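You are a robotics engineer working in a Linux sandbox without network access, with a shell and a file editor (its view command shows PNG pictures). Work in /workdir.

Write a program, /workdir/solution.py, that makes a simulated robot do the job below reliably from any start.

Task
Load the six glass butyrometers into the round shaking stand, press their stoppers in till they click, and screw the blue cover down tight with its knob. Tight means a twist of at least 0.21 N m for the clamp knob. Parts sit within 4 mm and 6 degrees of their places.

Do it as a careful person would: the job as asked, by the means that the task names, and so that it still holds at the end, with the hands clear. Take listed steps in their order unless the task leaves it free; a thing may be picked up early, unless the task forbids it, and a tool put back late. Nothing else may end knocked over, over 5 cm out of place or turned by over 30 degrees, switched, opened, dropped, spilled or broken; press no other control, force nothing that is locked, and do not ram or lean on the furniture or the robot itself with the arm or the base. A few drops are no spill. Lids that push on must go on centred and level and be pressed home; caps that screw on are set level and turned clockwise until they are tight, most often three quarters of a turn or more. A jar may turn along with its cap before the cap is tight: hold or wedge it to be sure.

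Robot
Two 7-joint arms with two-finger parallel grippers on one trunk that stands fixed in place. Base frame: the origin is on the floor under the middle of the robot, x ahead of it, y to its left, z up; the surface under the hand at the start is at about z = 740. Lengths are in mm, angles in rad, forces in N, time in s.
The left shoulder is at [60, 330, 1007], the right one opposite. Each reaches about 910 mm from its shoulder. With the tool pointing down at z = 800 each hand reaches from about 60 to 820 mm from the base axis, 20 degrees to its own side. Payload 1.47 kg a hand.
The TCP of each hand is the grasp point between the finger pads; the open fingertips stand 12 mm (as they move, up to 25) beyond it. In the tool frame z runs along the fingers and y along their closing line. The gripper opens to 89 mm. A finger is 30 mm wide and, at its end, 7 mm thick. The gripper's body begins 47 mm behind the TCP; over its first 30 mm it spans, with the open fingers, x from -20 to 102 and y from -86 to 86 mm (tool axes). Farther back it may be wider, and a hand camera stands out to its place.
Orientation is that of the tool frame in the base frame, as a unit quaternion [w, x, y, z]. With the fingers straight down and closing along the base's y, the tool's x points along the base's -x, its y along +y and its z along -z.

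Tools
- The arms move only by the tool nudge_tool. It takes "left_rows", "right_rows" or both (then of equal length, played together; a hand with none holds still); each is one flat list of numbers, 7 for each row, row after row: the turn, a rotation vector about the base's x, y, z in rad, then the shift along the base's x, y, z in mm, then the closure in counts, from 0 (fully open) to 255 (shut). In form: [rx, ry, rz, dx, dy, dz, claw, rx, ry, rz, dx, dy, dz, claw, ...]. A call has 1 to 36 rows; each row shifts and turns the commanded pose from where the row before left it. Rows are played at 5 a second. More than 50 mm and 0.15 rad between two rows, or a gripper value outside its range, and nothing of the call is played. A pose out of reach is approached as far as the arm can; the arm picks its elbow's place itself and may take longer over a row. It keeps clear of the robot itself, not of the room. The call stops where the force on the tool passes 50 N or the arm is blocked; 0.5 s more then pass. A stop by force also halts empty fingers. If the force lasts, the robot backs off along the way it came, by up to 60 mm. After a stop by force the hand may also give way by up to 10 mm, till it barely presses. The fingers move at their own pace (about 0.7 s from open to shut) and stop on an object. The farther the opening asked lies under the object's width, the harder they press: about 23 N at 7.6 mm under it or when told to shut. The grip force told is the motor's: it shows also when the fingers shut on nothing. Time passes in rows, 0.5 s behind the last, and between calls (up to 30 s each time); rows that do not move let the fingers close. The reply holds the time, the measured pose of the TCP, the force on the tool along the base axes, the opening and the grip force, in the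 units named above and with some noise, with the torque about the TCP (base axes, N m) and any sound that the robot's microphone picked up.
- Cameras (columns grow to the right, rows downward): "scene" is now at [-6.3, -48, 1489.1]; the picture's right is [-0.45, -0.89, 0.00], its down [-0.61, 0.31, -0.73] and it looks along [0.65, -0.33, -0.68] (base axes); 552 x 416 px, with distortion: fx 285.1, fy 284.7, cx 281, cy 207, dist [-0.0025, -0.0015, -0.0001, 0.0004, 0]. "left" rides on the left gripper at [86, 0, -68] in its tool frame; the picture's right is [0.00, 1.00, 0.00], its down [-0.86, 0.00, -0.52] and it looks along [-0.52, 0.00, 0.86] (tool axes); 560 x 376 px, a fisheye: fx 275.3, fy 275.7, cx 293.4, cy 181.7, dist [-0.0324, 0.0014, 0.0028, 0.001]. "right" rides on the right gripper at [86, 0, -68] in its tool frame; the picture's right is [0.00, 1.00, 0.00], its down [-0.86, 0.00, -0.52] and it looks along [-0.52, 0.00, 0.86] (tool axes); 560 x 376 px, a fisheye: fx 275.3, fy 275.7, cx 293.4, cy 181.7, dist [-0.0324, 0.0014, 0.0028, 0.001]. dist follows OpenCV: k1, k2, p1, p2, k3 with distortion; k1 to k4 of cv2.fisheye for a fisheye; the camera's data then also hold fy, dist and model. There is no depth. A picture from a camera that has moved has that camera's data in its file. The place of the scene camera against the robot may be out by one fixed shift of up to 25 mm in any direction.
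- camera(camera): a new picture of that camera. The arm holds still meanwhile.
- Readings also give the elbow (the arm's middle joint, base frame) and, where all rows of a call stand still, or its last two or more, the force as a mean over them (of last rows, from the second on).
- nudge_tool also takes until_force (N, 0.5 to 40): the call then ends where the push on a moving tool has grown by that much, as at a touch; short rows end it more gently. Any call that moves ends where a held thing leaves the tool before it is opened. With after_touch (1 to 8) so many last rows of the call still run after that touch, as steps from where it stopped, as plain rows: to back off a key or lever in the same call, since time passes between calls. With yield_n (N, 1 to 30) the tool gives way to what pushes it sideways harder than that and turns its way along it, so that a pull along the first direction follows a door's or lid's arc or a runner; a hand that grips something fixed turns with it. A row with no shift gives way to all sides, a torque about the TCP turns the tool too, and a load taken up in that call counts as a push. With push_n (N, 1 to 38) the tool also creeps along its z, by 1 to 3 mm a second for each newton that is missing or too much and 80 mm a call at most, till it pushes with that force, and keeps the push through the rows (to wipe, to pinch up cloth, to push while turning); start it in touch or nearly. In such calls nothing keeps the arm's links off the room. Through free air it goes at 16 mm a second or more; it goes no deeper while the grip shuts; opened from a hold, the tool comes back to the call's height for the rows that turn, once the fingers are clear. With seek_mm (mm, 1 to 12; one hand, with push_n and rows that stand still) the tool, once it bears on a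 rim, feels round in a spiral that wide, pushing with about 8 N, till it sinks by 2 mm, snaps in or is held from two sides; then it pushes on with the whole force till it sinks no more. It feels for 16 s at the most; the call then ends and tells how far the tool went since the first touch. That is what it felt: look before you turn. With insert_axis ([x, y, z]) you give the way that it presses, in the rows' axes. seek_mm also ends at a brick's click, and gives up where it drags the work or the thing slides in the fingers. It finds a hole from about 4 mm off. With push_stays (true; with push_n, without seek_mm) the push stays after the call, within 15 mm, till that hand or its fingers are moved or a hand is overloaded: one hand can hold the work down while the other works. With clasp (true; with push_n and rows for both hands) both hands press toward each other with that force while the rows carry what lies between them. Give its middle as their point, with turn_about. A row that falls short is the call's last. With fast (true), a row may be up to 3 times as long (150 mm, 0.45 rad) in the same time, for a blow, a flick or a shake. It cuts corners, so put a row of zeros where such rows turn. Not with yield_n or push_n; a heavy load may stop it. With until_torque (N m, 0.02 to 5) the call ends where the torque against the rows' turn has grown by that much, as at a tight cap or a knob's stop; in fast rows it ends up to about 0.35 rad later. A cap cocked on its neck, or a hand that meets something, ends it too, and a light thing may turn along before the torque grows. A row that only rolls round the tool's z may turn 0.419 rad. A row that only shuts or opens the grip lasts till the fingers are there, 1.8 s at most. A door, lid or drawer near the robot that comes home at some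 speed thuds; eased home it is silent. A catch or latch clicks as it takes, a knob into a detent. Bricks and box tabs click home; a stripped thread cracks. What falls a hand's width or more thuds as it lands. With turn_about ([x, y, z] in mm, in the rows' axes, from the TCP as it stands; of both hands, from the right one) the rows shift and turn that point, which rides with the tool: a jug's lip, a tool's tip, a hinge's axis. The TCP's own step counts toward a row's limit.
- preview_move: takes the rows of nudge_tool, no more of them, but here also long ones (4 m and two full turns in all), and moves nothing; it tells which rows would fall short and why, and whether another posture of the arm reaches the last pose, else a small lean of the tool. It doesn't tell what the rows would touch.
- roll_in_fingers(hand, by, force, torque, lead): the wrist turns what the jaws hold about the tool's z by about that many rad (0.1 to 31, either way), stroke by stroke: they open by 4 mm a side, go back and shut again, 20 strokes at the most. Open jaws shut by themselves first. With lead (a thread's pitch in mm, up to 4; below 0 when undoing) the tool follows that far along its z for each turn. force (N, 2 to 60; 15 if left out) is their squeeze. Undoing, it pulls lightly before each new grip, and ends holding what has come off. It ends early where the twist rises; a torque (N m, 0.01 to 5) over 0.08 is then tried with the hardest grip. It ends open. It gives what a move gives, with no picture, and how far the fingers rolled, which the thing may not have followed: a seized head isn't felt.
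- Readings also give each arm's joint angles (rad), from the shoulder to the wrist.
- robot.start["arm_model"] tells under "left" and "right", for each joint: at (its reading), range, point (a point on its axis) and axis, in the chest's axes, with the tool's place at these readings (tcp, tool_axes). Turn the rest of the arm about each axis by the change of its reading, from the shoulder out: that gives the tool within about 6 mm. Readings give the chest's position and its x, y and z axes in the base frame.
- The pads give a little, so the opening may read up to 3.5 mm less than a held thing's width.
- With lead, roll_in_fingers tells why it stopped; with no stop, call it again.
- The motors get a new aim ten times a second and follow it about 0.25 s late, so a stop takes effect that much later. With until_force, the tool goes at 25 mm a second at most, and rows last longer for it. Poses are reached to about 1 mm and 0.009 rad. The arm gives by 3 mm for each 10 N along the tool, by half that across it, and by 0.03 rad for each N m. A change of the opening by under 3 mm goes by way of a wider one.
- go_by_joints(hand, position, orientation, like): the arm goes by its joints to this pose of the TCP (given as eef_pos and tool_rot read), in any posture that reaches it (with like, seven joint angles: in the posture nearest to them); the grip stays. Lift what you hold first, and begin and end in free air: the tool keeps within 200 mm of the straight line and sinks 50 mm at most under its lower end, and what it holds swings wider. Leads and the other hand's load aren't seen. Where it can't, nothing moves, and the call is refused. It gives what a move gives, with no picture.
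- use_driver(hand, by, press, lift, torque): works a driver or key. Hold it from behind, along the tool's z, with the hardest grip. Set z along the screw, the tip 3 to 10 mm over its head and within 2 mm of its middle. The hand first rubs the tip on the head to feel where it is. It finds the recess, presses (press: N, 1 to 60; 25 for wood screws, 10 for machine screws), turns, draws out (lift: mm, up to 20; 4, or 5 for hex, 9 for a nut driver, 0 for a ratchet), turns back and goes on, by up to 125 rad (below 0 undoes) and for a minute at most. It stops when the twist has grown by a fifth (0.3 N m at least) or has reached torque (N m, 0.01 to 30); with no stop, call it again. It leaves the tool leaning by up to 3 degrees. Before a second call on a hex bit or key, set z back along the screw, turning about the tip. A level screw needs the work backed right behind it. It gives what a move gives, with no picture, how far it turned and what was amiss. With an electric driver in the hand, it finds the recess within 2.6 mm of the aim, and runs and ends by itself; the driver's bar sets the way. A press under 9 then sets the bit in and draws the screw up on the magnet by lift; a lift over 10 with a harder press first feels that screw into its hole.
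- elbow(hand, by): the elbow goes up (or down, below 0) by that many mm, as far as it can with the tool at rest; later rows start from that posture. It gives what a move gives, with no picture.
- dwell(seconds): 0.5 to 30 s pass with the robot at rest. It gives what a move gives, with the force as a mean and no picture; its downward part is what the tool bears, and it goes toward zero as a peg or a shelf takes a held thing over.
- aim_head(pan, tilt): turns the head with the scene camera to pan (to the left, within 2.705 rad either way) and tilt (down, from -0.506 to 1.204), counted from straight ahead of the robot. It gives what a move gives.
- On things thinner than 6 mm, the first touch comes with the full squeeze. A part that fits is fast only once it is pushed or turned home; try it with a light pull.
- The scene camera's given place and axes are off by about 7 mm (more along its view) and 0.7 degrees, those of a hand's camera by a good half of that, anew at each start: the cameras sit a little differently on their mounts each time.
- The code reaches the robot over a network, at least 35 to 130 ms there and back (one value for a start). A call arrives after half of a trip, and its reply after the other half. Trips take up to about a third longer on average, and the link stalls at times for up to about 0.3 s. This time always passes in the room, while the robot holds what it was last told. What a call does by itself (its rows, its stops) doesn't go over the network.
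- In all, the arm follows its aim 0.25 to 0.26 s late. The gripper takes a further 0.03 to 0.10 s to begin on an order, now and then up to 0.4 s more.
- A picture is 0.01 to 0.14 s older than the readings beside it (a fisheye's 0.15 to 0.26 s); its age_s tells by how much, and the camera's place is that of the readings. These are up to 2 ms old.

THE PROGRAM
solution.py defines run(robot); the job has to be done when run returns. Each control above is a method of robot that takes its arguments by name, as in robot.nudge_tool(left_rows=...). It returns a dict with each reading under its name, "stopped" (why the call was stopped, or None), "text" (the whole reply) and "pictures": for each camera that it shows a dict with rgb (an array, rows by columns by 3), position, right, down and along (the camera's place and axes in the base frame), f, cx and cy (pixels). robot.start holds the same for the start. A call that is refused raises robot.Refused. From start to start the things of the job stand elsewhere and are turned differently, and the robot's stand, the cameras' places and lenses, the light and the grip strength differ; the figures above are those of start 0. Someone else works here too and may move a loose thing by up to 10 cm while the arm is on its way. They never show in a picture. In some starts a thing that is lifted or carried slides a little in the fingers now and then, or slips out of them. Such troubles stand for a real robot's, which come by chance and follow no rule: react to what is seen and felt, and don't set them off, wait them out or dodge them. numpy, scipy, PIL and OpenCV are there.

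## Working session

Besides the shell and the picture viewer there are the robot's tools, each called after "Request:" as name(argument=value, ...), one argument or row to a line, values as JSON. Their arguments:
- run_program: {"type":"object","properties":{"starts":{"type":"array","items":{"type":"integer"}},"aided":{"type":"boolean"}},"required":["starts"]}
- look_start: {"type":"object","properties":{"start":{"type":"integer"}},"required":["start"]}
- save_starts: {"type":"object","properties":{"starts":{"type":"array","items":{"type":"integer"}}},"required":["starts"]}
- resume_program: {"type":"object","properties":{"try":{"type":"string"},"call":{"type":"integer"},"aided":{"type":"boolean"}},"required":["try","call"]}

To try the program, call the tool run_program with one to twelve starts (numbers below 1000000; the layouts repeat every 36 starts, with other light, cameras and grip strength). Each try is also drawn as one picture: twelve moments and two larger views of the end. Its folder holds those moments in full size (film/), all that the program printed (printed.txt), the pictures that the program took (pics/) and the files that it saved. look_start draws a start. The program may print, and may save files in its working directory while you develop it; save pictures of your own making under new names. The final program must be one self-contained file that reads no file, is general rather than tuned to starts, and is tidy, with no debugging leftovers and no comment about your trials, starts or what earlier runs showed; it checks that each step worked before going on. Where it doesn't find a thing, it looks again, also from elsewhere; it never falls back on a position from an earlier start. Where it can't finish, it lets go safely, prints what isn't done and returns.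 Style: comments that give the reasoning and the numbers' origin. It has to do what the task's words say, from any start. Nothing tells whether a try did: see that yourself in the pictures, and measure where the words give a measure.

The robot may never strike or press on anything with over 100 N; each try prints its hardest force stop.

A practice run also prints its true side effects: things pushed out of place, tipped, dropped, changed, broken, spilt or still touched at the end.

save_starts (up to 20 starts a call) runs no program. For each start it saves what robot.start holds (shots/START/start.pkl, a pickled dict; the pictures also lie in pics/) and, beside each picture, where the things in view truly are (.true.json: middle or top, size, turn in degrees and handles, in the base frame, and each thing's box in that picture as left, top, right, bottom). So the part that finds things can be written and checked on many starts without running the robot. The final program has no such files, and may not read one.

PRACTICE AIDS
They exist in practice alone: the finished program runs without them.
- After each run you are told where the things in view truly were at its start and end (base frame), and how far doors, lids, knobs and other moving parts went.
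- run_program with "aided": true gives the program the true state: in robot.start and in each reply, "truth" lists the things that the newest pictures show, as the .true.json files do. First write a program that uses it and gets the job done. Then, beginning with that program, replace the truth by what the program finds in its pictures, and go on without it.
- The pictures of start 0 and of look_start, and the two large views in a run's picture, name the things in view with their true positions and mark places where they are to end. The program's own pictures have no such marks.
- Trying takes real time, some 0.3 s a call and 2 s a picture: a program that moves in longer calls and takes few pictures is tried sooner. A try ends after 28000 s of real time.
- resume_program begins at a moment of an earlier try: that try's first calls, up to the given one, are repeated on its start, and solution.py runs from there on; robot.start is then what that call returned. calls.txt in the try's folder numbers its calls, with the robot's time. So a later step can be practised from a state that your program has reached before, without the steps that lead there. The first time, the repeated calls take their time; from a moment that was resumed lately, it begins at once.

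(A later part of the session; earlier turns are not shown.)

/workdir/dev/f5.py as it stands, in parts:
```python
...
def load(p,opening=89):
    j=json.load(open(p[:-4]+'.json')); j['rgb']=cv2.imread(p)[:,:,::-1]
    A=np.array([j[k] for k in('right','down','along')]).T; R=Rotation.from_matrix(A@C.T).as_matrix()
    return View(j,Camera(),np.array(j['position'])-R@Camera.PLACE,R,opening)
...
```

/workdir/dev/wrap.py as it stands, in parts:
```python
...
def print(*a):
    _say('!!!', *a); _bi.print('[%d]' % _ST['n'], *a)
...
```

```bash
cd /workdir; sed -n 1080,1400p solution.py
```

```text
        hand, camera = self.hand, self.hand.camera
        views = views + [hand.look_at(np.array([*self.stand[:2], PLATE]), *look) for look in CALIBRATION]

        def holes_in(view, stand):
            return view.project(np.c_[hole_places(stand), np.full(6, PLATE)])

        singles = [(view, self.stand_in(view, self.stand)) for view in views]
        sightings = [(view, holes_in(view, found.values)) for view, found in singles if found.support > STILL_THERE]

        def misses(values):
            camera.mount = values[3:].copy()
            usual = camera.mount / [4, 4, 4, 0.007, 0.007, 0.007]     # the stated size of its errors
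            return np.concatenate([(holes_in(view, values) - seen).ravel() for view, seen in sightings] + [usual])

        rough = least_squares(misses, [*self.stand, *camera.mount], loss="cauchy", f_scale=2, x_scale="jac").x
        misses(rough)
        self.stand = fit(views, self.stand_model, rough, (3, 2, 1.5), camera).values[:3]

        # The other parts lie at other distances and angles, which tells a shift from a turn.
        parts = [(kind, xy) for kind, places in self.find_parts(views).items() for xy in places]

        def scene(values):
            places = values[3:-6].reshape(-1, 2)
            return np.vstack([self.stand_model(values)] + [k.outline(*xy, k.top) for (k, _), xy in zip(parts, places)])

        guess = np.concatenate([self.stand, *[xy for _, xy in parts], camera.mount])
        self.stand = fit(views, scene, guess, (2, 1.5), camera).values[:3]
        checks = [fit([view], self.stand_model, self.stand, (1.5,)) for view in views]
        if sum(c.support > SURE and np.linalg.norm((c.values - self.stand)[:2]) < 1.5 for c in checks) < len(views) - 2:
            raise Trouble("the views of the stand don't agree")
        for view in views:
            view.mask_hand()
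        self.grip_middle[1] = finger_middle(views)
        self.calibrated = True
        return views

    def find_parts(self, views):
        """The parts that wait upright, ready to be picked up."""
        loose = {}
        for kind, count in self.wanted().items():
            homes = self.homes.get(kind, [])
            guesses = homes + kind.search(views, WORK_MIDDLE, WORK_HALF) if count else []
            guesses = [xy for xy in guesses if not among(xy, [self.stand[:2]], 75) and not among(xy, self.doubted, 8)]
            loose[kind] = places = []
            for found in sorted((fit_part(views, kind, xy) for xy in guesses[:count + 14]), key=lambda f: -f.support):
                xy = found.values
                # A tube or stopper that is off its hole's axis leans or lies.
                seated = len(homes) < 6 or among(xy, homes, 2.5)
                upright = seated and not (kind is KNOB and knob_is_overturned(views, xy))
                if found.support > SURE and upright and not among(xy, places, 15) and len(places) < count:
                    places.append(xy)
        return loose

    def find_strays(self, views, kind):
        """Where to look more closely for the parts that are missing, the likeliest place first."""
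        if len(self.loose[kind]) == self.wanted()[kind]:
            return []
        if kind is TUBE:
            empty = [xy for xy, held in zip(hole_places(self.stand), self.holes) if held == EMPTY]
            return [hole for hole in self.free_homes(TUBE) + empty if fit_leaning_tube(views, hole)]
        guesses = [xy for xy in (search_knob if kind is KNOB else search_fallen_stoppers)(views, WORK_MIDDLE, WORK_HALF)
                   if among(xy, [SHOULDER[:2]], TABLE_REACH) and not among(xy, [self.stand[:2]], 75)
                   and not among(xy, self.loose[kind], 12)]
        return sorted(guesses[:3], key=lambda xy: among(xy, self.searched, 15))

    def free_homes(self, kind):
        return [xy for xy in self.homes.get(kind, []) if not among(xy, self.loose[kind], 12)]

    def map_table(self, views):
        """Note where the table is bare, and where racks and trays are: under the parts as they are first seen."""
        points = grid(WORK_MIDDLE, WORK_HALF, 4, TABLE)
        clearance = 4 * distance_transform_edt(top_view(views, green, points) > 0.75)
        self.bare = points[::4, ::4, :2][clearance[::4, ::4] > 35]    # the knob's radius and as much again
        new = [(kind, xy) for kind, homes in self.homes.items() for xy in self.loose[kind] if not among(xy, homes, 12)]
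        for kind, xy in new:
            self.homes[kind].append(xy)
        # A tray is what hides the mat round the stoppers, out to half its diagonal between two.
        points = grid(WORK_MIDDLE, WORK_HALF, 6, TRAY)
        trays = [[x, y, TRAY - 4, 4] for x, y, _ in points[top_view(views, green, points) < 0.1]
                 if among([x, y], [xy for kind, xy in new if kind is STOPPER], 32)]
        racks = [rod(xy, 26, TABLE, RACK + 10) for kind, xy in new if kind is TUBE]
        self.fixtures = np.vstack([self.fixtures, np.reshape(trays, (-1, 4)), *racks])

    def close_views(self, xy, top):
        """Look at a place from three sides, each time from as low as the hand has room."""
        hand, balls, views = self.hand, self.spot(xy, top, 0).balls, []
        hand.aim_opening(FULL_OPENING)
        for azimuth in (-100, -20, 60):
            R = lean(azimuth, 0)
            p = within_reach([*xy, top + 65], R, 30)
            while p[2] < CRUISE and (hand_gap(p, R, FULL_OPENING, balls) < 15 or arm_gap(p, R, balls) < 30):
                p = within_reach(p + 20 * UP, R, 30)
            hand.travel(p, R)
            views.append(hand.look())
        return views

    def follow_stand(self, view):
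        """Update the stand's pose from a close view."""
        if self.covered:
            found = fit_part([view], COVER, self.stand[:2], COVER_HOME)
        else:
            found = fit([view], self.stand_model, self.stand)
        if found.support < STILL_THERE or np.linalg.norm(found.values[:2] - self.stand[:2]) > 5:
            raise Trouble("the stand is not where it was")
        self.stand[:len(found.values)] = found.values

    def check_stand(self, view):
        """Notice from a passing view, if it shows enough of it, that the stand was moved."""
        found = fit([view], self.stand_model, self.stand)
        if found.seen > 100 and (found.support < 0.3 or np.linalg.norm(found.values[:2] - self.stand[:2]) > 6):
            raise Trouble("the stand is not where it was")

    def nearest_loose(self, kind):
        if not self.loose[kind]:
            raise Trouble("no %s is to be seen" % kind.name)
        return min(self.loose[kind], key=lambda xy: np.linalg.norm(xy - self.stand[:2]))

    def bare_places(self, near):
        """Places on the bare table that the hand reaches upright, the nearest first."""
        places = [xy for xy in self.bare if spare_reach(np.array([*xy, TABLE + 80]), lean(0, 0)) > 25]
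        return sorted(places, key=lambda xy: np.linalg.norm(xy - near))

    def spot(self, xy, tip, rise):
        """A Spot with the known obstacles that reach above the fingertips, except those on its own axis."""
        balls = [self.fixtures, rod(self.stand, 8, PLATE, POST_TOP), rod(self.stand, 4, POST_TOP, STUD_TOP),
                 drum(self.stand, 74, COVER_HOME - 17 if self.covered else PLATE)]
        balls += [rod(place, 11, PLATE, STOPPER_HOME if held == STOPPERED else TUBE_TOP)
                  for place, held in zip(hole_places(self.stand), self.holes) if held != EMPTY]
        balls += [rod(place, 11, PLATE, TUBE_TOP) for place in self.loose[TUBE]]
        balls += [rod(place, 12, TRAY, STOPPER.top) for place in self.loose[STOPPER]]
        balls += [rod(place, 16, TABLE + 8, TABLE + COVER_HEIGHT) for place in self.loose[COVER] + self.loose[KNOB]]
        balls += [drum(place, 72, TABLE + 8) for place in self.loose[COVER] if np.linalg.norm(place - xy) > 10]
        balls = np.vstack(balls)
        matter = (np.linalg.norm(balls[:, :2] - xy, axis=1) > 10) & (balls[:, 2] + balls[:, 3] > tip)
        return Spot(xy, tip, rise, balls[matter])

    # ------------------------------------------------------------ handling

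    def pick(self, kind, xy, R):
        """Look at a waiting part from just above, grip it and lift it a little."""
        hand = self.hand

        def grasp():
            return grasp_point(xy, kind.top - kind.depth, R) - R @ self.grip_middle

        hand.aim_opening(kind.width + 16)
        hand.travel(grasp() + 45 * UP, R)
        view = hand.look()
        guesses = [guess for guess in kind.search([view], xy, 100) if np.linalg.norm(guess - xy) < 10]
        fits = [fit_part([view], kind, guess) for guess in [xy, *guesses[:2]]]
        best = best_of(found for found in fits if np.linalg.norm(found.values - xy) < 10)
        if best.support < STILL_THERE:
            self.doubted.append(xy)
            raise Trouble("the %s is not where it was" % kind.name)
        self.loose[kind] = [place for place in self.loose[kind] if np.linalg.norm(place - xy) > 10]
        xy = best.values
        self.grip(kind, kind.width, np.array([*xy, kind.top]), grasp(), R)
        hand.rise(25, step=10)
        self.check_grip()

    def grip(self, kind, width, top, p, R):
        """Come down to p, with the fingers astride the part that has its top there, and close them."""
        hand = self.hand
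        hand.settle(p + 22 * UP, tolerance=1.0)    # the fingertips are still above it
        if hand.sink(22, 5, 6):
            raise Trouble("the fingers met something beside the %s" % kind.name)
        hand.settle(p, tolerance=0.8)
        hand.set_opening(0)
        offset = hand.R.T @ (top - hand.p)
        offset[1] = self.grip_middle[1]            # the fingers have centred it
        self.load = Load(kind, width, offset, top, R)
        self.check_grip()

    def holding(self):
        return self.load is not None and abs(self.hand.opening - self.load.width) < 5

    def check_grip(self):
        if not self.holding():
            raise Trouble("the %s is not in the fingers" % self.load.kind.name)

    def load_top(self):
        return self.hand.p + self.hand.R @ self.load.offset

    def carry(self, xy, top, R, height=CRUISE):
        self.hand.travel(np.array([*xy[:2], top]) - R @ self.load.offset, R, height)
        self.check_grip()

    def carry_tube(self, xy, R):
        """A tube hangs lower than the tops of the others and the post, so it must go round them."""
        hand, offset = self.hand, self.load.offset
        start = self.load_top()[:2]
        standing = self.loose[TUBE] + [p for p, held in zip(hole_places(self.stand), self.holes) if held != EMPTY]
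        posts = np.array([[*self.stand[:2], 8]] + [[*place, 12] for place in standing])
        halfway = Rotation.from_matrix([hand.R, R]).mean().as_matrix()

        def tcp(place, orientation):
            return np.array([*place, TUBE_CARRY]) - orientation @ offset

        via = detour(start, xy, posts, lambda place: spare_reach(tcp(place, halfway), halfway) > 8)
        hand.go(tcp(via, halfway), halfway, step=25)
        hand.go(tcp(xy, R), R, step=25)
        self.check_grip()

    def measure_load(self, view):
        """Follow a slide in the fingers.  The cover's wide rim tells its whole place; of the
        small parts too little shows for more than the height, the way they slide."""
        outline, top = self.load.kind.outline, self.load_top()
        fixed = 0 if self.load.kind is COVER else 2
        # A wide search finds a long slide, but may be drawn to an edge in the background.
        found = best_of(fit([view], lambda free: outline(*top[:fixed], *free), top[fixed:], spans)
                        for spans in ((12, 6, 3, 1.5), (3, 1.5)))
        if found.support > STILL_THERE:
            top[fixed:] = found.values
            self.load = self.load._replace(offset=self.hand.R.T @ (top - self.hand.p))
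        return found.support > STILL_THERE

    def align(self, xy, top):
        self.hand.settle(np.array([*xy[:2], top]), self.load.offset)

    def lower(self, top, step, force):
        """Lower the load until its top is at this height or it bears; returns whether it bears."""
        touched = self.hand.sink(max(self.load_top()[2] - top, step), step, force)
        self.check_grip()
        return touched

    def lower_tube(self, xy):
        """Into a hole, stopping to centre it anew before its wide body and its tip arrive."""
        self.align(xy, TUBE_CARRY)
        if not self.lower(TUBE_TOP + 38, 5, 5):
            self.align(xy, TUBE_TOP + 38)
            if not self.lower(TUBE_TOP + 8, 3, 5):
                self.lower(TUBE_TOP - 6, 1, 4)
        return self.load_top()[2] - TUBE_TOP

    def release(self, clear_by=40):
        self.hand.set_opening(self.load.width + 14)
        self.load = None
        self.hand.rise(clear_by)

    def set_down(self, place, R):
        """Put the load on the table, or in its tray or rack, with its top at place; let go once it bears."""
        hand, kind = self.hand, self.load.kind
        if kind is TUBE:
            if np.linalg.norm(self.load_top()[:2] - place[:2]) > 8:
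                hand.rise(TUBE_CARRY - self.load_top()[2])
                self.carry_tube(place[:2], R)
            if self.lower_tube(place[:2]) > 60:      # not yet deep enough for the hole to hold it
                raise Trouble("the butyrometer doesn't go back into its hole")
        else:
            hand.rise(20)                            # straight off the stud, if it is on it
            self.carry(place, place[2] + 20, R, CRUISE + 20 * (kind is COVER))
            self.align(place, place[2] + 16)
            if not self.lower(place[2] - 10, 1.5, 3):
                raise Trouble("nothing bears the %s where it was to go" % kind.name)
            if kind is STOPPER and self.load_top()[2] > STOPPER.top + 8:    # its plug is beside the hole
                hand.seek(3, 6)
        self.release()

    def free_hand(self):
        """After trouble: put back what the hand holds, and get clear."""
        hand = self.hand
        for again in (False, True):
            try:
                # An open tube must not be swung about; the other parts may.
                if self.holding() and self.load.kind is not TUBE and (again or hand.wound_up()):
                    hand.climb(CRUISE + 100)
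                    hand.unwind()
                if self.holding():
                    self.set_down(self.load.place, self.load.orientation)
            except (Trouble, self.robot.Refused) as trouble:
                print("Trouble while putting back:", trouble)
        if self.holding():                    # the last resort: let go on whatever lies below
            hand.sink(self.load_top()[2] - TABLE, 5, 3)
        self.load = None
        hand.aim_opening(hand.opening + 14 if hand.claw == 255 else hand.opening)
        hand.play(hand.rows([0, 0, 0]) * 2 + hand.rows([0, 0, np.clip(CRUISE - hand.p[2], 0, 30)], step=15))

    def withdraw(self):
        """Up and back towards the shoulder, clear of everything."""
        hand = self.hand
        try:
            hand.travel(within_reach([*(0.7 * hand.p + 0.3 * SHOULDER)[:2], CRUISE + 60], hand.R), hand.R)
        except (Trouble, self.robot.Refused) as trouble:
            print("Trouble while withdrawing:", trouble)

    # ------------------------------------------------------------ parts that slipped out

    def right_tube(self):
        """A tube that fell back may have missed its seat, and lean in the upper plate's hole."""
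        hand, hole = self.hand, self.strays[TUBE].pop(0)
        found = fit_leaning_tube(self.close_views(hole, TUBE_TOP), hole)
        if found is None:
            return
        top, axis = found
        if axis[2] > 0.995 and among(hole, self.homes[TUBE], 1):      # within 6 degrees it is in its seat
            self.loose[TUBE].append(hole)
            return
        middle = top - 9 * axis
        options = holds(self.spot(middle[:2], middle[2] - 11, 60), TUBE.width + 16, axis)
        angle = max(options.keys() & {10, 20, 30}, key=lambda a: options[a].ease, default=None)
        if angle is None:
            raise Trouble("the hand has no room at the leaning butyrometer")
        R = options[angle].R
        upright = lean(np.degrees(np.arctan2(R[1, 0], R[0, 0])), angle)
        p = middle - R @ (pad_points([(upright, 11)])[0] + self.grip_middle)
        hand.aim_opening(TUBE.width + 16)
        hand.travel(p + 45 * UP, R)
        self.grip(TUBE, TUBE.width, top, p, R)
        place = np.array([*hole, TUBE_TOP])
        self.load = self.load._replace(place=place, orientation=upright)
        # Drawn out by 60 mm it has only its thin stem in the hole, and can swing upright there.
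        hand.move(hand.rows(60 * axis, step=15))
        hand.go(place + 60 * UP - upright @ self.load.offset, upright, step=15)
        self.set_down(place, upright)
        in_stand = np.flatnonzero(np.linalg.norm(hole_places(self.stand) - hole, axis=1) < 10)
        if len(in_stand):
            self.holes[in_stand[0]] = LOADED
        else:
            self.loose[TUBE].append(hole)

    def stand_up(self, kind):
```

```bash
cd /workdir; sed -n 1400,1710p solution.py
```

```text
    def stand_up(self, kind):
        """Bring a fallen stopper or knob upright again, looking at it anew after each move."""
        hand, xy, expected = self.hand, self.strays[kind].pop(0), UP
        self.searched.append(xy)
        for _ in range(6):
            views = self.close_views(xy, TRAY + 22)
            found = fit_fallen(views, kind, xy)
            if found is None:
                return
            top, axis = found
            if kind is KNOB:    # its outline is the same both ways; its bore or the last move must tell
                if abs(axis[2]) > 0.7:
                    expected = -UP if knob_is_overturned(views, top[:2]) else UP
                if axis @ expected < 0:
                    top, axis = top - KNOB_HEIGHT * axis, -axis
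            if axis[2] > 0.99 and abs(top[2] - kind.top) < 3:
                if not among(top[:2], self.loose[kind], 12):
                    self.loose[kind].append(top[:2])
                return
            width, p, take, put = self.plan_turn(kind, top, axis)
            hand.aim_opening(width + 12)
            hand.travel(p + 45 * UP, take.R)
            self.grip(kind, width, top, p, take.R)
            # Its top comes to about the usual height if upright, a radius up if lying, or onto the table.
            height = {1: kind.top, 0: TABLE + kind.width / 2, -1: TABLE}[round(put.axis[2])]
            self.set_down(np.array([*put.xy, height]), put.R)
            xy, expected = put.xy - 8 * put.axis[:2], put.axis
        raise Trouble("the %s doesn't stay upright" % kind.name)

    def plan_turn(self, kind, top, axis):
        """The first of up to four moves that stand a part up: width, TCP and the two holds.

        The hand can swing it by a quarter turn at most, and not at every place and
        heading, so it may have to rest on the bare table on its way.
        """
        def goal(xy, attitude, tip):
            options = holds(self.spot(xy, tip, 45), kind.width + 16, attitude)
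            return {angle: hold for angle, hold in options.items() if hold.ease > 0.5}

        rests = self.bare_places(top[:2])[:60:6]
        lying, on_end = ([goal(xy, attitude, TABLE + 1.5) for xy in rests for attitude in attitudes(*tilts)]
                         for tilts in ([90], [0, 180]))
        homes = self.free_homes(kind) if kind is STOPPER else rests
        stages = [[goal(xy, UP, kind.top - kind.depth) for xy in homes]]
        for _ in range(3):
            stages.append([options for options in lying + on_end if easiest_move(options, stages[-1])])
        # It is taken by its body or by a plug that sticks up, with the fingers down to the table
        # or above the trays, and a little over the middle of a cylinder that stands.
        body, plug = CYLINDERS[kind][0], CYLINDERS[kind][-1]
        grips = [(2 * radius, top - (np.mean(depths) - 3 * axis[2]) * axis, axis, floor, stages)
                 for (radius, *depths), floor in ((body, TABLE), (body, TRAY), (plug, TRAY))]
        if axis[2] == 0:    # lying along a tray, it leaves room only at its ends, and must first be fetched away
            grips.append((plug[2], top - plug[2] / 2 * axis, np.cross(UP, axis), TABLE, [lying]))
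        for width, middle, between_pads, floor, choices in grips:
            room = min(11, middle[2] - floor - 1.5)
            spot = self.spot(middle[:2], middle[2] - room, 45)
            here = holds(spot, width + 12, between_pads)
            if room < 6:        # too little for a tilted tool, which has only a corner of its pads so low
                here = {angle: hold for angle, hold in here.items() if hold.tilt < 22 and pad_points([(hold.R, room)])}
            for take, put in filter(None, (easiest_move(here, goals) for goals in choices)):
                # The fingers may bear first when it is put down; it then drops by 6 mm at most.
                for pad in pad_points([(take.R, room), (put.R, 16)]):
                    if hand_gap(middle - take.R @ pad, take.R, width + 12, spot.balls) > 1:
                        return width, middle - take.R @ (pad + self.grip_middle), take, put
        raise Trouble("the hand has no room at the fallen %s" % kind.name)

    # ------------------------------------------------------------ the steps

    def load_tube(self):
        """Nearest tube into the farthest hole, so that neither is in the way of those that follow."""
        hand, tube = self.hand, self.nearest_loose(TUBE)
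        places, racks = hole_places(self.stand), np.mean(self.loose[TUBE], 0)
        hole = max((i for i in range(6) if self.holes[i] == EMPTY), key=lambda i: np.linalg.norm(places[i] - racks))
        spots = [self.spot(xy, TUBE_TOP - TUBE.depth, TUBE_CARRY - TUBE_TOP) for xy in (tube, places[hole])]
        at_rack, at_stand = choose_leans(spots, TUBE.width + 14, TUBE.tilts)
        self.pick(TUBE, tube, at_rack)
        hand.rise(TUBE_CARRY - self.load_top()[2])
        self.check_stand(hand.look())
        self.check_grip()
        self.carry_tube(places[hole], at_stand)
        self.follow_stand(hand.look())
        # It must come to bear at its proper depth, give or take a slide in the fingers.
        if not -4 < self.lower_tube(hole_places(self.stand)[hole]) < 8:
            raise Trouble("the butyrometer doesn't go down into the stand")
        self.holes[hole] = LOADED
        self.release()

    def fit_stopper(self):
        """The farthest tube first, so that the hand needn't reach over the stoppers that are in."""
        hand, stopper = self.hand, self.nearest_loose(STOPPER)
        places, open_tubes = hole_places(self.stand), [i for i in range(6) if self.holes[i] == LOADED]
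        hole = max(open_tubes, key=lambda i: np.linalg.norm(places[i] - SHOULDER[:2]))
        spots = [self.spot(stopper, STOPPER.top - STOPPER.depth, 45),
                 self.spot(places[hole], STOPPER_HOME - STOPPER.depth, 75)]
        at_tray, at_stand = choose_leans(spots, STOPPER.width + 14, STOPPER.tilts)
        self.pick(STOPPER, stopper, at_tray)
        self.carry(places[hole], STUD_TOP + STOPPER_LENGTH + 9, at_stand)
        view = hand.look()
        self.follow_stand(view)
        self.measure_load(view)
        neck = hole_places(self.stand)[hole]
        hand.clicked = False
        for gap in (8, 2.5):      # between its plug and the neck
            self.align(neck, TUBE_TOP + STOPPER_LENGTH + gap)
        self.lower(STOPPER_HOME - 10, 2, 8)       # the click takes less than 8 N
        if not hand.clicked:
            hand.seek(4, 12)
        if not hand.clicked and self.load_top()[2] > STOPPER_HOME + 8:
            raise Trouble("the stopper doesn't find the neck")
        # Once it is in the neck it stays there: pulling at it would lift the tube.
        self.holes[hole] = STOPPERED
        if not hand.clicked:
            self.unclicked.add(hole)
        self.release()

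    def press_stopper(self):
        """Press a stopper that hasn't clicked with the tip of the shut fingers."""
        hand, hole = self.hand, min(self.unclicked)
        xy = hole_places(self.stand)[hole]
        R, = choose_leans([self.spot(xy, STOPPER_HOME, 45)], 0, STOPPER.tilts)
        tip = self.grip_middle + [-0.7 * FINGER_HALF_WIDTH, 0, FINGERTIP]     # near their lowest edge
        hand.aim_opening(0)
        hand.travel(np.array([*xy, STOPPER_HOME + 25]) - R @ tip, R)
        hand.clicked = False
        hand.sink(35, 2, 22)
        hand.rise(35)
        # Without a click even under 22 N, it must have been home already; its height tells.
        if not hand.clicked and self.stopper_heights()[hole] > STOPPER_HOME + 1.5:
            raise Trouble("a stopper doesn't click in")
        self.unclicked.discard(hole)

    def stopper_heights(self):
        """Look at the stand from two sides, update its pose and measure the top of each stopper."""
        self.hand.aim_opening(FULL_OPENING)
        views = [self.hand.look_at(np.array([*self.stand[:2], STOPPER_HOME]), *look)
                 for look in ((20, 45, 220), (-50, 10, 220))]
        found = fit(views, self.stand_model, self.stand)
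        if found.support < STILL_THERE:
            raise Trouble("the stand is not where it was")
        self.stand = found.values
        fits = [fit(views, lambda point: stopper_outline(*point), [*xy, STOPPER_HOME], (8, 4, 2, 1.5))
                for xy in hole_places(self.stand)]
        return np.array([f.values[2] if f.support > STILL_THERE else np.inf for f in fits])

    def fit_cover(self):
        """The pockets under the cover must meet the stoppers, so its turn is read from below."""
        hand = self.hand
        proud = np.flatnonzero(self.stopper_heights() > STOPPER_HOME + 2.5)
        if len(proud):
            self.unclicked.update(proud)
            raise Trouble("not all stoppers are home")
        cover = self.nearest_loose(COVER)
        spots = [self.spot(cover, COVER.top - COVER.depth, 250), self.spot(self.stand[:2], COVER_HOME, 60)]
        R, _ = choose_leans(spots, COVER.width + 14, COVER.tilts)
        self.pick(COVER, cover, R)
        facing = Rotation.from_rotvec([0, 0, -np.arctan2(R[1, 0], R[0, 0])]).as_matrix() @ R     # azimuth 0
        self.carry(SHOW_PLACE, SHOW_PLACE[2], facing, CRUISE + 20)
        view = hand.look()
        self.measure_load(view)
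        self.helper.go(HELPER_LOOKS, HELPER_AIM)
        from_below = self.helper.look()
        self.helper.go(HELPER_WAITS, HELPER_AIM)
        pockets = hand.R.T @ self.level(pocket_turn(from_below, self.load_top() - COVER_HEIGHT * UP))
        self.check_stand(view)

        def matched(extra=0.0):
            """The tool's orientation that has a pocket over each stopper, at an azimuth of -45 to 15 degrees."""
            x, y, _ = facing @ pockets
            turn = (self.stand[2] - np.arctan2(y, x) + np.pi / 4) % (np.pi / 3) - np.pi / 4
            return Rotation.from_rotvec([0, 0, turn + extra]).as_matrix() @ facing

        self.carry(self.stand, STUD_TOP + COVER_HEIGHT + 20, matched())
        if not self.measure_load(hand.look()):
            raise Trouble("the cover can't be made out in the fingers")
        self.thread_on(STUD_TOP + COVER_HEIGHT, COVER_HOME + 8, COVER_HOME - 7)
        # The pockets have 1 mm of play, or about 1 degree; try to either side if it rests on the stoppers.
        for extra in np.radians([1.5, -1.5, 3, -3, 4.5, -4.5, np.nan]):
            self.measure_load(hand.look())
            if self.load_top()[2] < COVER_HOME + 2.5:
                break
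            if np.isnan(extra):
                raise Trouble("the cover doesn't settle on the stoppers")
            hand.go(np.array([*self.stand[:2], COVER_HOME + 10]) - matched(extra) @ self.load.offset, matched(extra))
            self.lower(COVER_HOME - 7, 1, 8)
        self.covered = True
        self.release()
        if abs(self.height_of(COVER, COVER_HOME) - COVER_HOME) > 3:
            raise Trouble("the cover doesn't lie as it should")

    @staticmethod
    def level(angle):
        return np.array([np.cos(angle), np.sin(angle), 0])

    def thread_on(self, meets, enough, aim):
        """Lower the load over the stud, which it meets at one height of its top, until that is under enough."""
        self.align(self.stand, meets + 3)
        for attempt in range(4):
            # 7 N passes the chamfers; the stand isn't fixed, so it takes no more at a time.
            self.lower(aim, 1.5, 7)
            if self.load_top()[2] < enough:
                return
            if self.load_top()[2] > meets - 6 and attempt < 2:
                self.hand.seek(3, 9)
        raise Trouble("the %s doesn't go over the stud" % self.load.kind.name)

    def height_of(self, kind, top):
        """The height of a part's top on the stand's axis, from where the hand is."""
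        view = self.hand.look()
        # Narrow searches at several heights, since a wide one may be drawn to an edge on the table.
        found = best_of(fit([view], lambda point: kind.outline(*point), [*self.stand[:2], top + above], (3, 1.5))
                        for above in range(-6, 9, 2))
        if found.support < STILL_THERE or np.linalg.norm(found.values[:2] - self.stand[:2]) > 5:
            raise Trouble("the %s is not to be seen on the stand" % kind.name)
        return found.values[2]

    def knob_lean(self):
        """Upright where the hand reaches the stud so; else tilted enough to swing 45 degrees each way round it."""
        x, y = self.stand[:2] - SHOULDER[:2]
        outward = np.degrees(np.arctan2(y, x))
        for tilt in (0, *range(20, 61, 5)):
            ends = [lean(outward + swing, tilt) for swing in (-45, 45)]
            if min(spare_reach(grasp_point(self.stand, STUD_TOP + 15, R), R) for R in ends) > (15 if tilt else 0):
                return outward, tilt
        raise Trouble("the stand is out of reach")

    def set_knob(self):
        """The knob is taken at the tilt that the turning needs; if that is out of reach, it is fetched nearer first."""
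        hand, knob = self.hand, self.nearest_loose(KNOB)
        tip, opening = KNOB.top - KNOB.depth, KNOB.width + 16
        outward, tilt = self.knob_lean()

        def ease_at(xy):
            spot = self.spot(xy, tip, 50)
            return max(ease(spot, opening, lean(azimuth, tilt)) for azimuth in (-60, -20, 20))

        if ease_at(knob) < 0.5:
            place = next((xy for xy in self.bare_places(knob) if ease_at(xy) > 1), None)
            if place is None:
                raise Trouble("there is no free place to change the grip on the knob")
            fetch, put = choose_leans([self.spot(xy, tip, 50) for xy in (knob, place)], opening, KNOB.tilts)
            self.pick(KNOB, knob, fetch)
            self.set_down(np.array([*place, KNOB.top]), put)
            knob = place
        R, = choose_leans([self.spot(knob, tip, 50)], opening, [tilt])
        self.pick(KNOB, knob, R)
        self.carry(self.stand, STUD_TOP + KNOB_HEIGHT + 8, lean(outward + 45, tilt) if tilt else R, CRUISE - 5)
        view = hand.look()
        self.follow_stand(view)
        self.measure_load(view)
        self.thread_on(STUD_TOP + KNOB_HEIGHT, KNOB_SET + 2.5, KNOB_SET - 6)
        # The first strokes follow at once, in the grip that holds it level.
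        self.knob_on, self.load = True, None
        self.screw_down(tilt)

    def tighten_knob(self):
        """Take up the turning again after an interruption."""
        hand, (outward, tilt) = self.hand, self.knob_lean()
        R = lean(outward + 45 * bool(tilt), tilt)
        hand.aim_opening(KNOB.width + 16)
        hand.travel(grasp_point(self.stand, KNOB_SET + 6, R), R, CRUISE - 5)
        top = self.height_of(KNOB, (KNOB_SET + KNOB_HOME) / 2)
        hand.settle(grasp_point(self.stand, top - KNOB.depth, R) - R @ self.grip_middle)
        self.screw_down(tilt)

    def screw_down(self, tilt):
        """Turn clockwise until the twist is reached, and see that the knob is down on the hub by then."""
        hand = self.hand
        wound = hand.joints[6]
        twisted = self.crank_knob() if tilt else self.roll_knob()
        hand.set_opening(KNOB.width + 16)
        hand.rise(25, step=15)
        if not tilt:
            hand.wind_to(wound)
        if self.height_of(KNOB, KNOB_HOME) > KNOB_HOME + 2.5 or not twisted:
            raise Trouble("the knob is not yet tight")
        self.tight = True

    def roll_knob(self):
        """With the tool on the knob's axis, the wrist turns it.  Returns whether the twist was reached."""
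        for _ in range(5):      # six turns take it home, and a call makes two to three
            reply = self.hand.read(self.robot.roll_in_fingers(hand="right", by=25, lead=THREAD_PITCH, torque=TWIST))
            if reply["stopped"]:
                return "torque asked for" in reply["text"]
        return False

    def crank_knob(self):
        """The tilted hand swings round the knob, a quarter turn at a time.  Returns whether the twist was reached."""
        hand = self.hand
        p, R = hand.p, hand.R
        for stroke in range(32):
            hand.set_opening(0)
            axis = [*map(float, self.stand[:2] - hand.p[:2]), 0.0]
            stopped = hand.play(hand.rows(-THREAD_PITCH / 4 * UP, -np.pi / 2 * UP), turn_about=axis, until_torque=TWIST)
            if stopped:
                return "torque" in stopped
            hand.set_opening(KNOB.width + 12)
            axis = [*map(float, self.stand[:2] - hand.p[:2]), 0.0]
            hand.play(hand.rows([0, 0, 0], Rotation.from_matrix(R @ hand.R.T).as_rotvec()), turn_about=axis)
            hand.settle(p - min(THREAD_PITCH * (stroke + 1) / 4, KNOB_SET - KNOB_HOME) * UP)
        return False


def run(robot):
    Job(robot).run()
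```

```bash
cd /workdir; cp dev/main.py dev/main_v7.py; ls runs/047_start138; cat runs/047_start138/out.txt | tail -40; tail -30 runs/047_start138/calls.txt | cut -c1-200; cat dev/ed.py dev/mk.sh dev/x10.py
```

```text
calls.txt
film
film.png
pics
printed.txt
solution.py
498 689.4 s go_by_joints
499 691.0 s nudge_tool
500 692.1 s nudge_tool
501 693.3 s nudge_tool
502 694.3 s nudge_tool
503 695.3 s nudge_tool
504 696.4 s dwell
505 696.5 s camera
506 697.5 s nudge_tool
507 698.6 s nudge_tool
508 699.7 s dwell
509 699.8 s camera
510 701.0 s nudge_tool
511 701.8 s nudge_tool
512 702.9 s dwell
513 703.0 s camera
514 706.0 s nudge_tool
515 707.5 s nudge_tool
516 708.5 s nudge_tool
517 709.6 s dwell
518 709.7 s camera
519 711.0 s nudge_tool
520 712.0 s nudge_tool
521 713.0 s nudge_tool
522 714.2 s nudge_tool
523 715.3 s nudge_tool
524 716.5 s dwell
525 716.6 s camera
526 718.2 s nudge_tool
527 719.8 s nudge_tool
s=open('/workdir/dev/main.py').read()
def rep(a,b,n=1):
    global s
    assert s.count(a)==n,(s.count(a),a)
    s=s.replace(a,b)
def between(a,b,new):
    global s
    i=s.index(a); j=s.index(b,i); s=s[:i]+new+s[j:]
def save(): open('/workdir/dev/main.py','w').write(s)
cat dev/main.py dev/wrap.py $1 > solution.py; python -B -c "import solution"; rm -f out.txt; date


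_init = Job.__init__
def _init2(self, robot):
    _init(self, robot)
    self.holes = [STOPPERED] * 6
    self.posture = [-0.75, -0.44, 0.35, 1.99, 0.14, 1.55, 1.14]
    self.survey()
Job.__init__ = _init2cat: runs/047_start138/out.txt: No such file or directory
```

View /workdir/runs/047_start138/film.png

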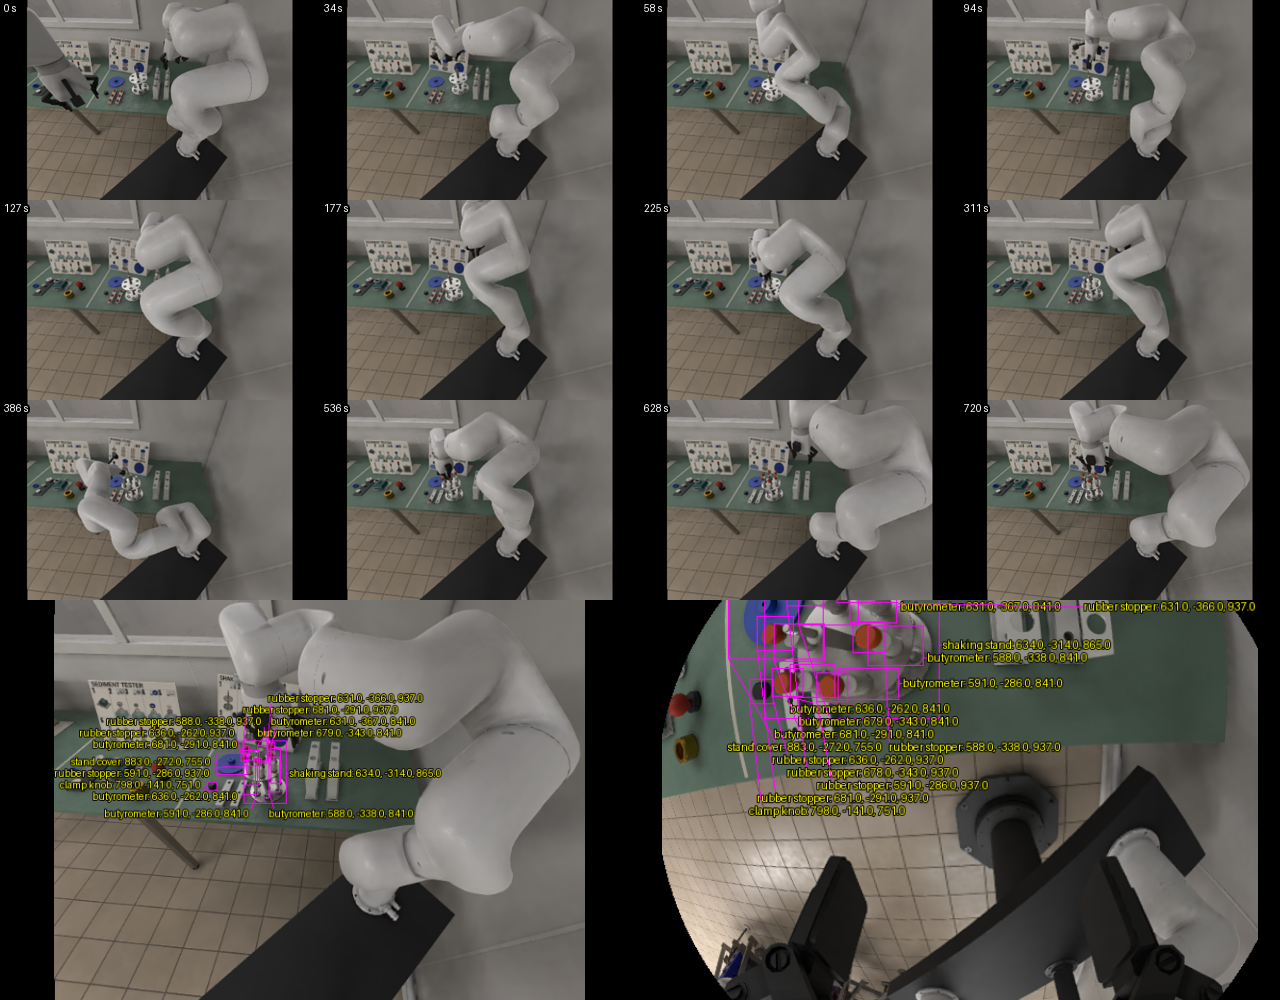

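```bash
cd /workdir; ls shots | head -80 | tr '\n' ' '; ls shots/0 shots/0/pics; python - <<'E'
import json
d=json.load(open('/workdir/shots/0/pics/000_scene.true.json'))
print(type(d)); 
for t in (d if isinstance(d,list) else d.get('things',d)): print(t)
E
nproc; cat dev/geo.py | head -40; cat dev/kin.py | head -60
```

```text
0 1 10 11 12 13 14 15 16 17 18 19 2 20 21 22 23 24 25 26 27 28 29 3 30 31 32 33 34 35 4 5 6 7 8 9 shots/0:
pics
start.pkl

shots/0/pics:
000_left.json
000_left.png
000_left.true.json
000_right.json
000_right.png
000_right.true.json
000_scene.json
000_scene.png
000_scene.true.json
<class 'dict'>
{'name': 'shaking stand', 'centre': [655.0, -402.0, 865.0], 'size': [150.0, 150.0, 250.0], 'yaw': -162.0, 'tilt': 0, 'foot_top_z': [740.0, 990.0], 'box': [266, 157, 309, 229]}
{'name': 'butyrometer', 'centre': [502.0, -446.0, 841.0], 'size': [24.0, 24.0, 190.0], 'yaw': -135.0, 'tilt': 0, 'foot_top_z': [746.0, 936.0], 'box': [319, 193, 329, 216]}
{'name': 'butyrometer', 'centre': [442.0, -506.0, 841.0], 'size': [24.0, 24.0, 190.0], 'yaw': -135.0, 'tilt': 0, 'foot_top_z': [746.0, 936.0], 'box': [346, 201, 358, 222]}
{'name': 'butyrometer', 'centre': [555.0, -499.0, 841.0], 'size': [24.0, 24.0, 190.0], 'yaw': -135.0, 'tilt': 0, 'foot_top_z': [746.0, 936.0], 'box': [324, 178, 333, 214]}
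{'name': 'butyrometer', 'centre': [495.0, -559.0, 841.0], 'size': [24.0, 24.0, 190.0], 'yaw': -135.0, 'tilt': 0, 'foot_top_z': [746.0, 936.0], 'box': [351, 184, 361, 206]}
{'name': 'butyrometer', 'centre': [608.0, -552.0, 841.0], 'size': [24.0, 24.0, 190.0], 'yaw': -135.0, 'tilt': 0, 'foot_top_z': [746.0, 936.0], 'box': [329, 166, 338, 200]}
{'name': 'butyrometer', 'centre': [548.0, -612.0, 841.0], 'size': [24.0, 24.0, 190.0], 'yaw': -135.0, 'tilt': 0, 'foot_top_z': [746.0, 936.0], 'box': [354, 170, 364, 191]}
{'name': 'stand cover', 'centre': [850.0, -271.0, 755.0], 'size': [145.0, 144.0, 30.0], 'yaw': -125.0, 'tilt': 0, 'foot_top_z': [740.0, 770.0], 'box': [217, 181, 254, 207]}
{'name': 'rubber stopper', 'centre': [646.0, -172.0, 759.0], 'size': [20.0, 20.0, 26.0], 'yaw': -135.0, 'tilt': 0, 'foot_top_z': [746.0, 772.0], 'box': [225, 229, 231, 236]}
{'name': 'rubber stopper', 'centre': [688.0, -130.0, 759.0], 'size': [20.0, 20.0, 26.0], 'yaw': -135.0, 'tilt': 0, 'foot_top_z': [746.0, 772.0], 'box': [209, 225, 215, 232]}
{'name': 'rubber stopper', 'centre': [682.0, -209.0, 759.0], 'size': [20.0, 20.0, 26.0], 'yaw': -135.0, 'tilt': 0, 'foot_top_z': [746.0, 772.0], 'box': [231, 219, 238, 225]}
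{'name': 'rubber stopper', 'centre': [725.0, -166.0, 759.0], 'size': [20.0, 20.0, 26.0], 'yaw': -135.0, 'tilt': 0, 'foot_top_z': [746.0, 772.0], 'box': [216, 215, 222, 222]}
{'name': 'rubber stopper', 'centre': [719.0, -246.0, 759.0], 'size': [20.0, 20.0, 26.0], 'yaw': -135.0, 'tilt': 0, 'foot_top_z': [746.0, 772.0], 'box': [238, 209, 244, 215]}
{'name': 'rubber stopper', 'centre': [762.0, -203.0, 759.0], 'size': [20.0, 20.0, 26.0], 'yaw': -135.0, 'tilt': 0, 'foot_top_z': [746.0, 772.0], 'box': [223, 205, 229, 212]}
{'name': 'clamp knob', 'centre': [778.0, -122.0, 751.0], 'size': [32.0, 32.0, 23.0], 'yaw': -125.0, 'tilt': 0, 'foot_top_z': [740.0, 763.0], 'box': [198, 210, 208, 221]}
2
import numpy as np, cv2, json, pickle
from scipy.spatial.transform import Rotation as Rot
from scipy.optimize import least_squares
from scipy.ndimage import map_coordinates
def loadpic(f):
    d=json.load(open(f[:-4]+'.json')); d['rgb']=cv2.imread(f)[:,:,::-1].copy(); return d
class View:
    def __init__(s,d,mount=None):
        s.rgb=d['rgb']; s.p0=np.array(d['position'],float)
        s.R0=Rot.from_matrix(np.array([d['right'],d['down'],d['along']]).T).as_matrix()
        s.f=np.array([d['f'],d['fy']]); s.c=np.array([d['cx'],d['cy']]); s.k=np.array(d['dist']); s.fish=d['model']=='fisheye'
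        s.set(np.zeros(6) if mount is None else mount)
    def set(s,m):
        s.p=s.p0+s.R0@m[:3]; s.R=s.R0@Rot.from_rotvec(m[3:6]).as_matrix()
    def proj(s,X):
        c=(np.asarray(X,float)-s.p)@s.R; r=np.hypot(c[...,0],c[...,1])+1e-9
        if s.fish:
            t=np.arctan2(r,c[...,2]); t2=t*t; k=s.k
            g=t*(1+t2*(k[0]+t2*(k[1]+t2*(k[2]+t2*k[3]))))/r
        else:
            t2=(r/c[...,2])**2; g=(1+t2*(s.k[0]+t2*s.k[1]))/c[...,2]
        return c[...,:2]*g[...,None]*s.f+s.c
    def ray(s,uv):
        d=(np.asarray(uv,float)-s.c)/s.f; r=np.hypot(d[...,0],d[...,1])+1e-9; t=r.copy(); k=s.k
        if s.fish:
            for _ in range(8):
                t2=t*t; t=r/(1+t2*(k[0]+t2*(k[1]+t2*(k[2]+t2*k[3]))))
        else: t=np.arctan(r)
        v=np.concatenate([d*(np.sin(t)/r)[...,None],np.cos(t)[...,None]],-1)
        return v@s.R.T
    def hit(s,uv,z):
        d=s.ray(uv); return s.p+d*((z-s.p[2])/d[...,2])[...,None]
    def ortho(s,c,z,half,res,ex=None,ey=None):
        g=np.arange(-half,half+1e-6,res)
        ex=np.array([0,-1,0.]) if ex is None else ex; ey=np.array([-1,0,0.]) if ey is None else ey
        X=np.array([c[0],c[1],z])+g[None,:,None]*ex+g[:,None,None]*ey
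        uv=s.proj(X).astype(np.float32)
        return cv2.remap(s.rgb,uv[...,0],uv[...,1],cv2.INTER_CUBIC)
def circ(c,r,n=48,a0=0,a1=2*np.pi):
    a=np.linspace(a0,a1,n,endpoint=False); return np.asarray(c,float)+r*np.stack([np.cos(a),np.sin(a),0*a],-1)
import numpy as np, pickle
from scipy.spatial.transform import Rotation as Rot
class Arm:
    def __init__(s,m,chest=np.array([0,0,1007.])):
        s.at=np.array(m['at']); s.rng=np.array(m['range']); s.pt=np.array(m['point'])+chest
        s.ax=np.array(m['axis']); s.ax/=np.linalg.norm(s.ax,axis=1)[:,None]
        s.tcp=np.array(m['tcp'])+chest; s.R0=Rot.from_matrix(np.array(m['tool_axes']).T).as_matrix()
    def fk(s,q):
        R=np.eye(3); t=np.zeros(3); P=[];A=[]
        for i in range(7):
            P.append(R@s.pt[i]+t); A.append(R@s.ax[i])
            r=Rot.from_rotvec(s.ax[i]*(q[i]-s.at[i])).as_matrix()
            t=t+R@(s.pt[i]-r@s.pt[i]); R=R@r
        return R@s.tcp+t,R@s.R0,np.array(P),np.array(A)
    def ik(s,p,R,q,n=100):
        q=np.array(q,float)
        for _ in range(n):
            x,Q,P,A=s.fk(q)
            e=np.r_[p-x,200*Rot.from_matrix(R@Q.T).as_rotvec()]
            if np.linalg.norm(e)<0.05: break
            J=np.r_[np.cross(A,x-P).T,200*A.T]
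            d=J.T@np.linalg.solve(J@J.T+25*np.eye(6),e)
            d*=min(1,0.3/np.abs(d).max())
            q=np.clip(q+d,s.rng[:,0],s.rng[:,1])
        return q,np.linalg.norm(e)
def pose(az,tilt,roll=0):
    # tool z leans by tilt toward azimuth az; roll 0: tool x points back toward the robot (camera on near side)
    R0=np.diag([-1.,1,-1])
    return Rot.from_euler('z',az).as_matrix()@Rot.from_euler('y',-tilt).as_matrix()@R0@Rot.from_euler('z',roll).as_matrix()
if __name__=='__main__':
    st=pickle.load(open('shots/0/start.pkl','rb'))
    a=Arm(st['arm_model']['right'])
    print(np.round(a.fk(np.zeros(7))[2],1),np.round(a.fk(np.zeros(7))[0],1)); print(np.round(a.fk(np.zeros(7))[3],2),np.round(a.fk(np.zeros(7))[1],2))
    for z in (755,800,930,1000,1080,1130):
      out=[]
      for tilt in range(0,91,10):
        q=a.at.copy(); best=0
        R=pose(0,np.radians(tilt))
        for r in range(500,950,5):
            q,e=a.ik(np.array([60+r,-330,z]),R,q,200)
            if e<0.5: best=r; qb=q
            elif best: break
        out.append(best)
      print(z,out,np.round(qb,2))
```

```bash
cd /workdir; for d in runs/035_* runs/036_* runs/047_*; do n=$(grep -c . $d/printed.txt); if [ $n -gt 1 ]; then echo "== $d"; cat $d/printed.txt | cut -c1-150; fi; done
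```

```text
== runs/035_start109
Trouble: the butyrometer doesn't go down into the stand
Done: six butyrometers loaded and stoppered, the cover on and its knob tight.
== runs/035_start116
Trouble: the cover doesn't go over the stud
Done: six butyrometers loaded and stoppered, the cover on and its knob tight.
== runs/035_start117
Trouble: the butyrometer is not in the fingers
Done: six butyrometers loaded and stoppered, the cover on and its knob tight.
== runs/036_start122
Trouble: the cover is not where it was
Trouble: the right hand doesn't get to its place
Trouble: the right hand doesn't get to its place
Trouble: the right hand doesn't get to its place
Trouble: the right hand doesn't get to its place
Trouble: the right hand doesn't get to its place
Not done: 1 knob(s) to put in, the knob to tighten.
== runs/036_start123
Trouble: the views of the stand don't agree
Done: six butyrometers loaded and stoppered, the cover on and its knob tight.
== runs/036_start124
Trouble: the butyrometer is not in the fingers
Done: six butyrometers loaded and stoppered, the cover on and its knob tight.
== runs/036_start125
Trouble: the butyrometer is not in the fingers
Trouble: the stopper is not in the fingers
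Trouble: the cover doesn't settle on the stoppers
Done: six butyrometers loaded and stoppered, the cover on and its knob tight.
== runs/036_start130
Trouble: the butyrometer doesn't go down into the stand
Done: six butyrometers loaded and stoppered, the cover on and its knob tight.
== runs/047_start133
Trouble: the views of the stand don't agree
Done: six butyrometers loaded and stoppered, the cover on and its knob tight.
== runs/047_start135
Trouble: the views of the stand don't agree
Trouble: the butyrometer is not in the fingers
Done: six butyrometers loaded and stoppered, the cover on and its knob tight.
== runs/047_start138
Trouble: the views of the stand don't agree
Trouble: the hand has no reach or no room for this
Trouble: the hand has no reach or no room for this
Trouble: the hand has no reach or no room for this
Trouble: the hand has no reach or no room for this
Trouble: the hand has no reach or no room for this
Not done: 1 cover(s) to put in, 1 knob(s) to put in, the knob to tighten.
== runs/047_start142
Trouble: the views of the stand don't agree
Done: six butyrometers loaded and stoppered, the cover on and its knob tight.
```

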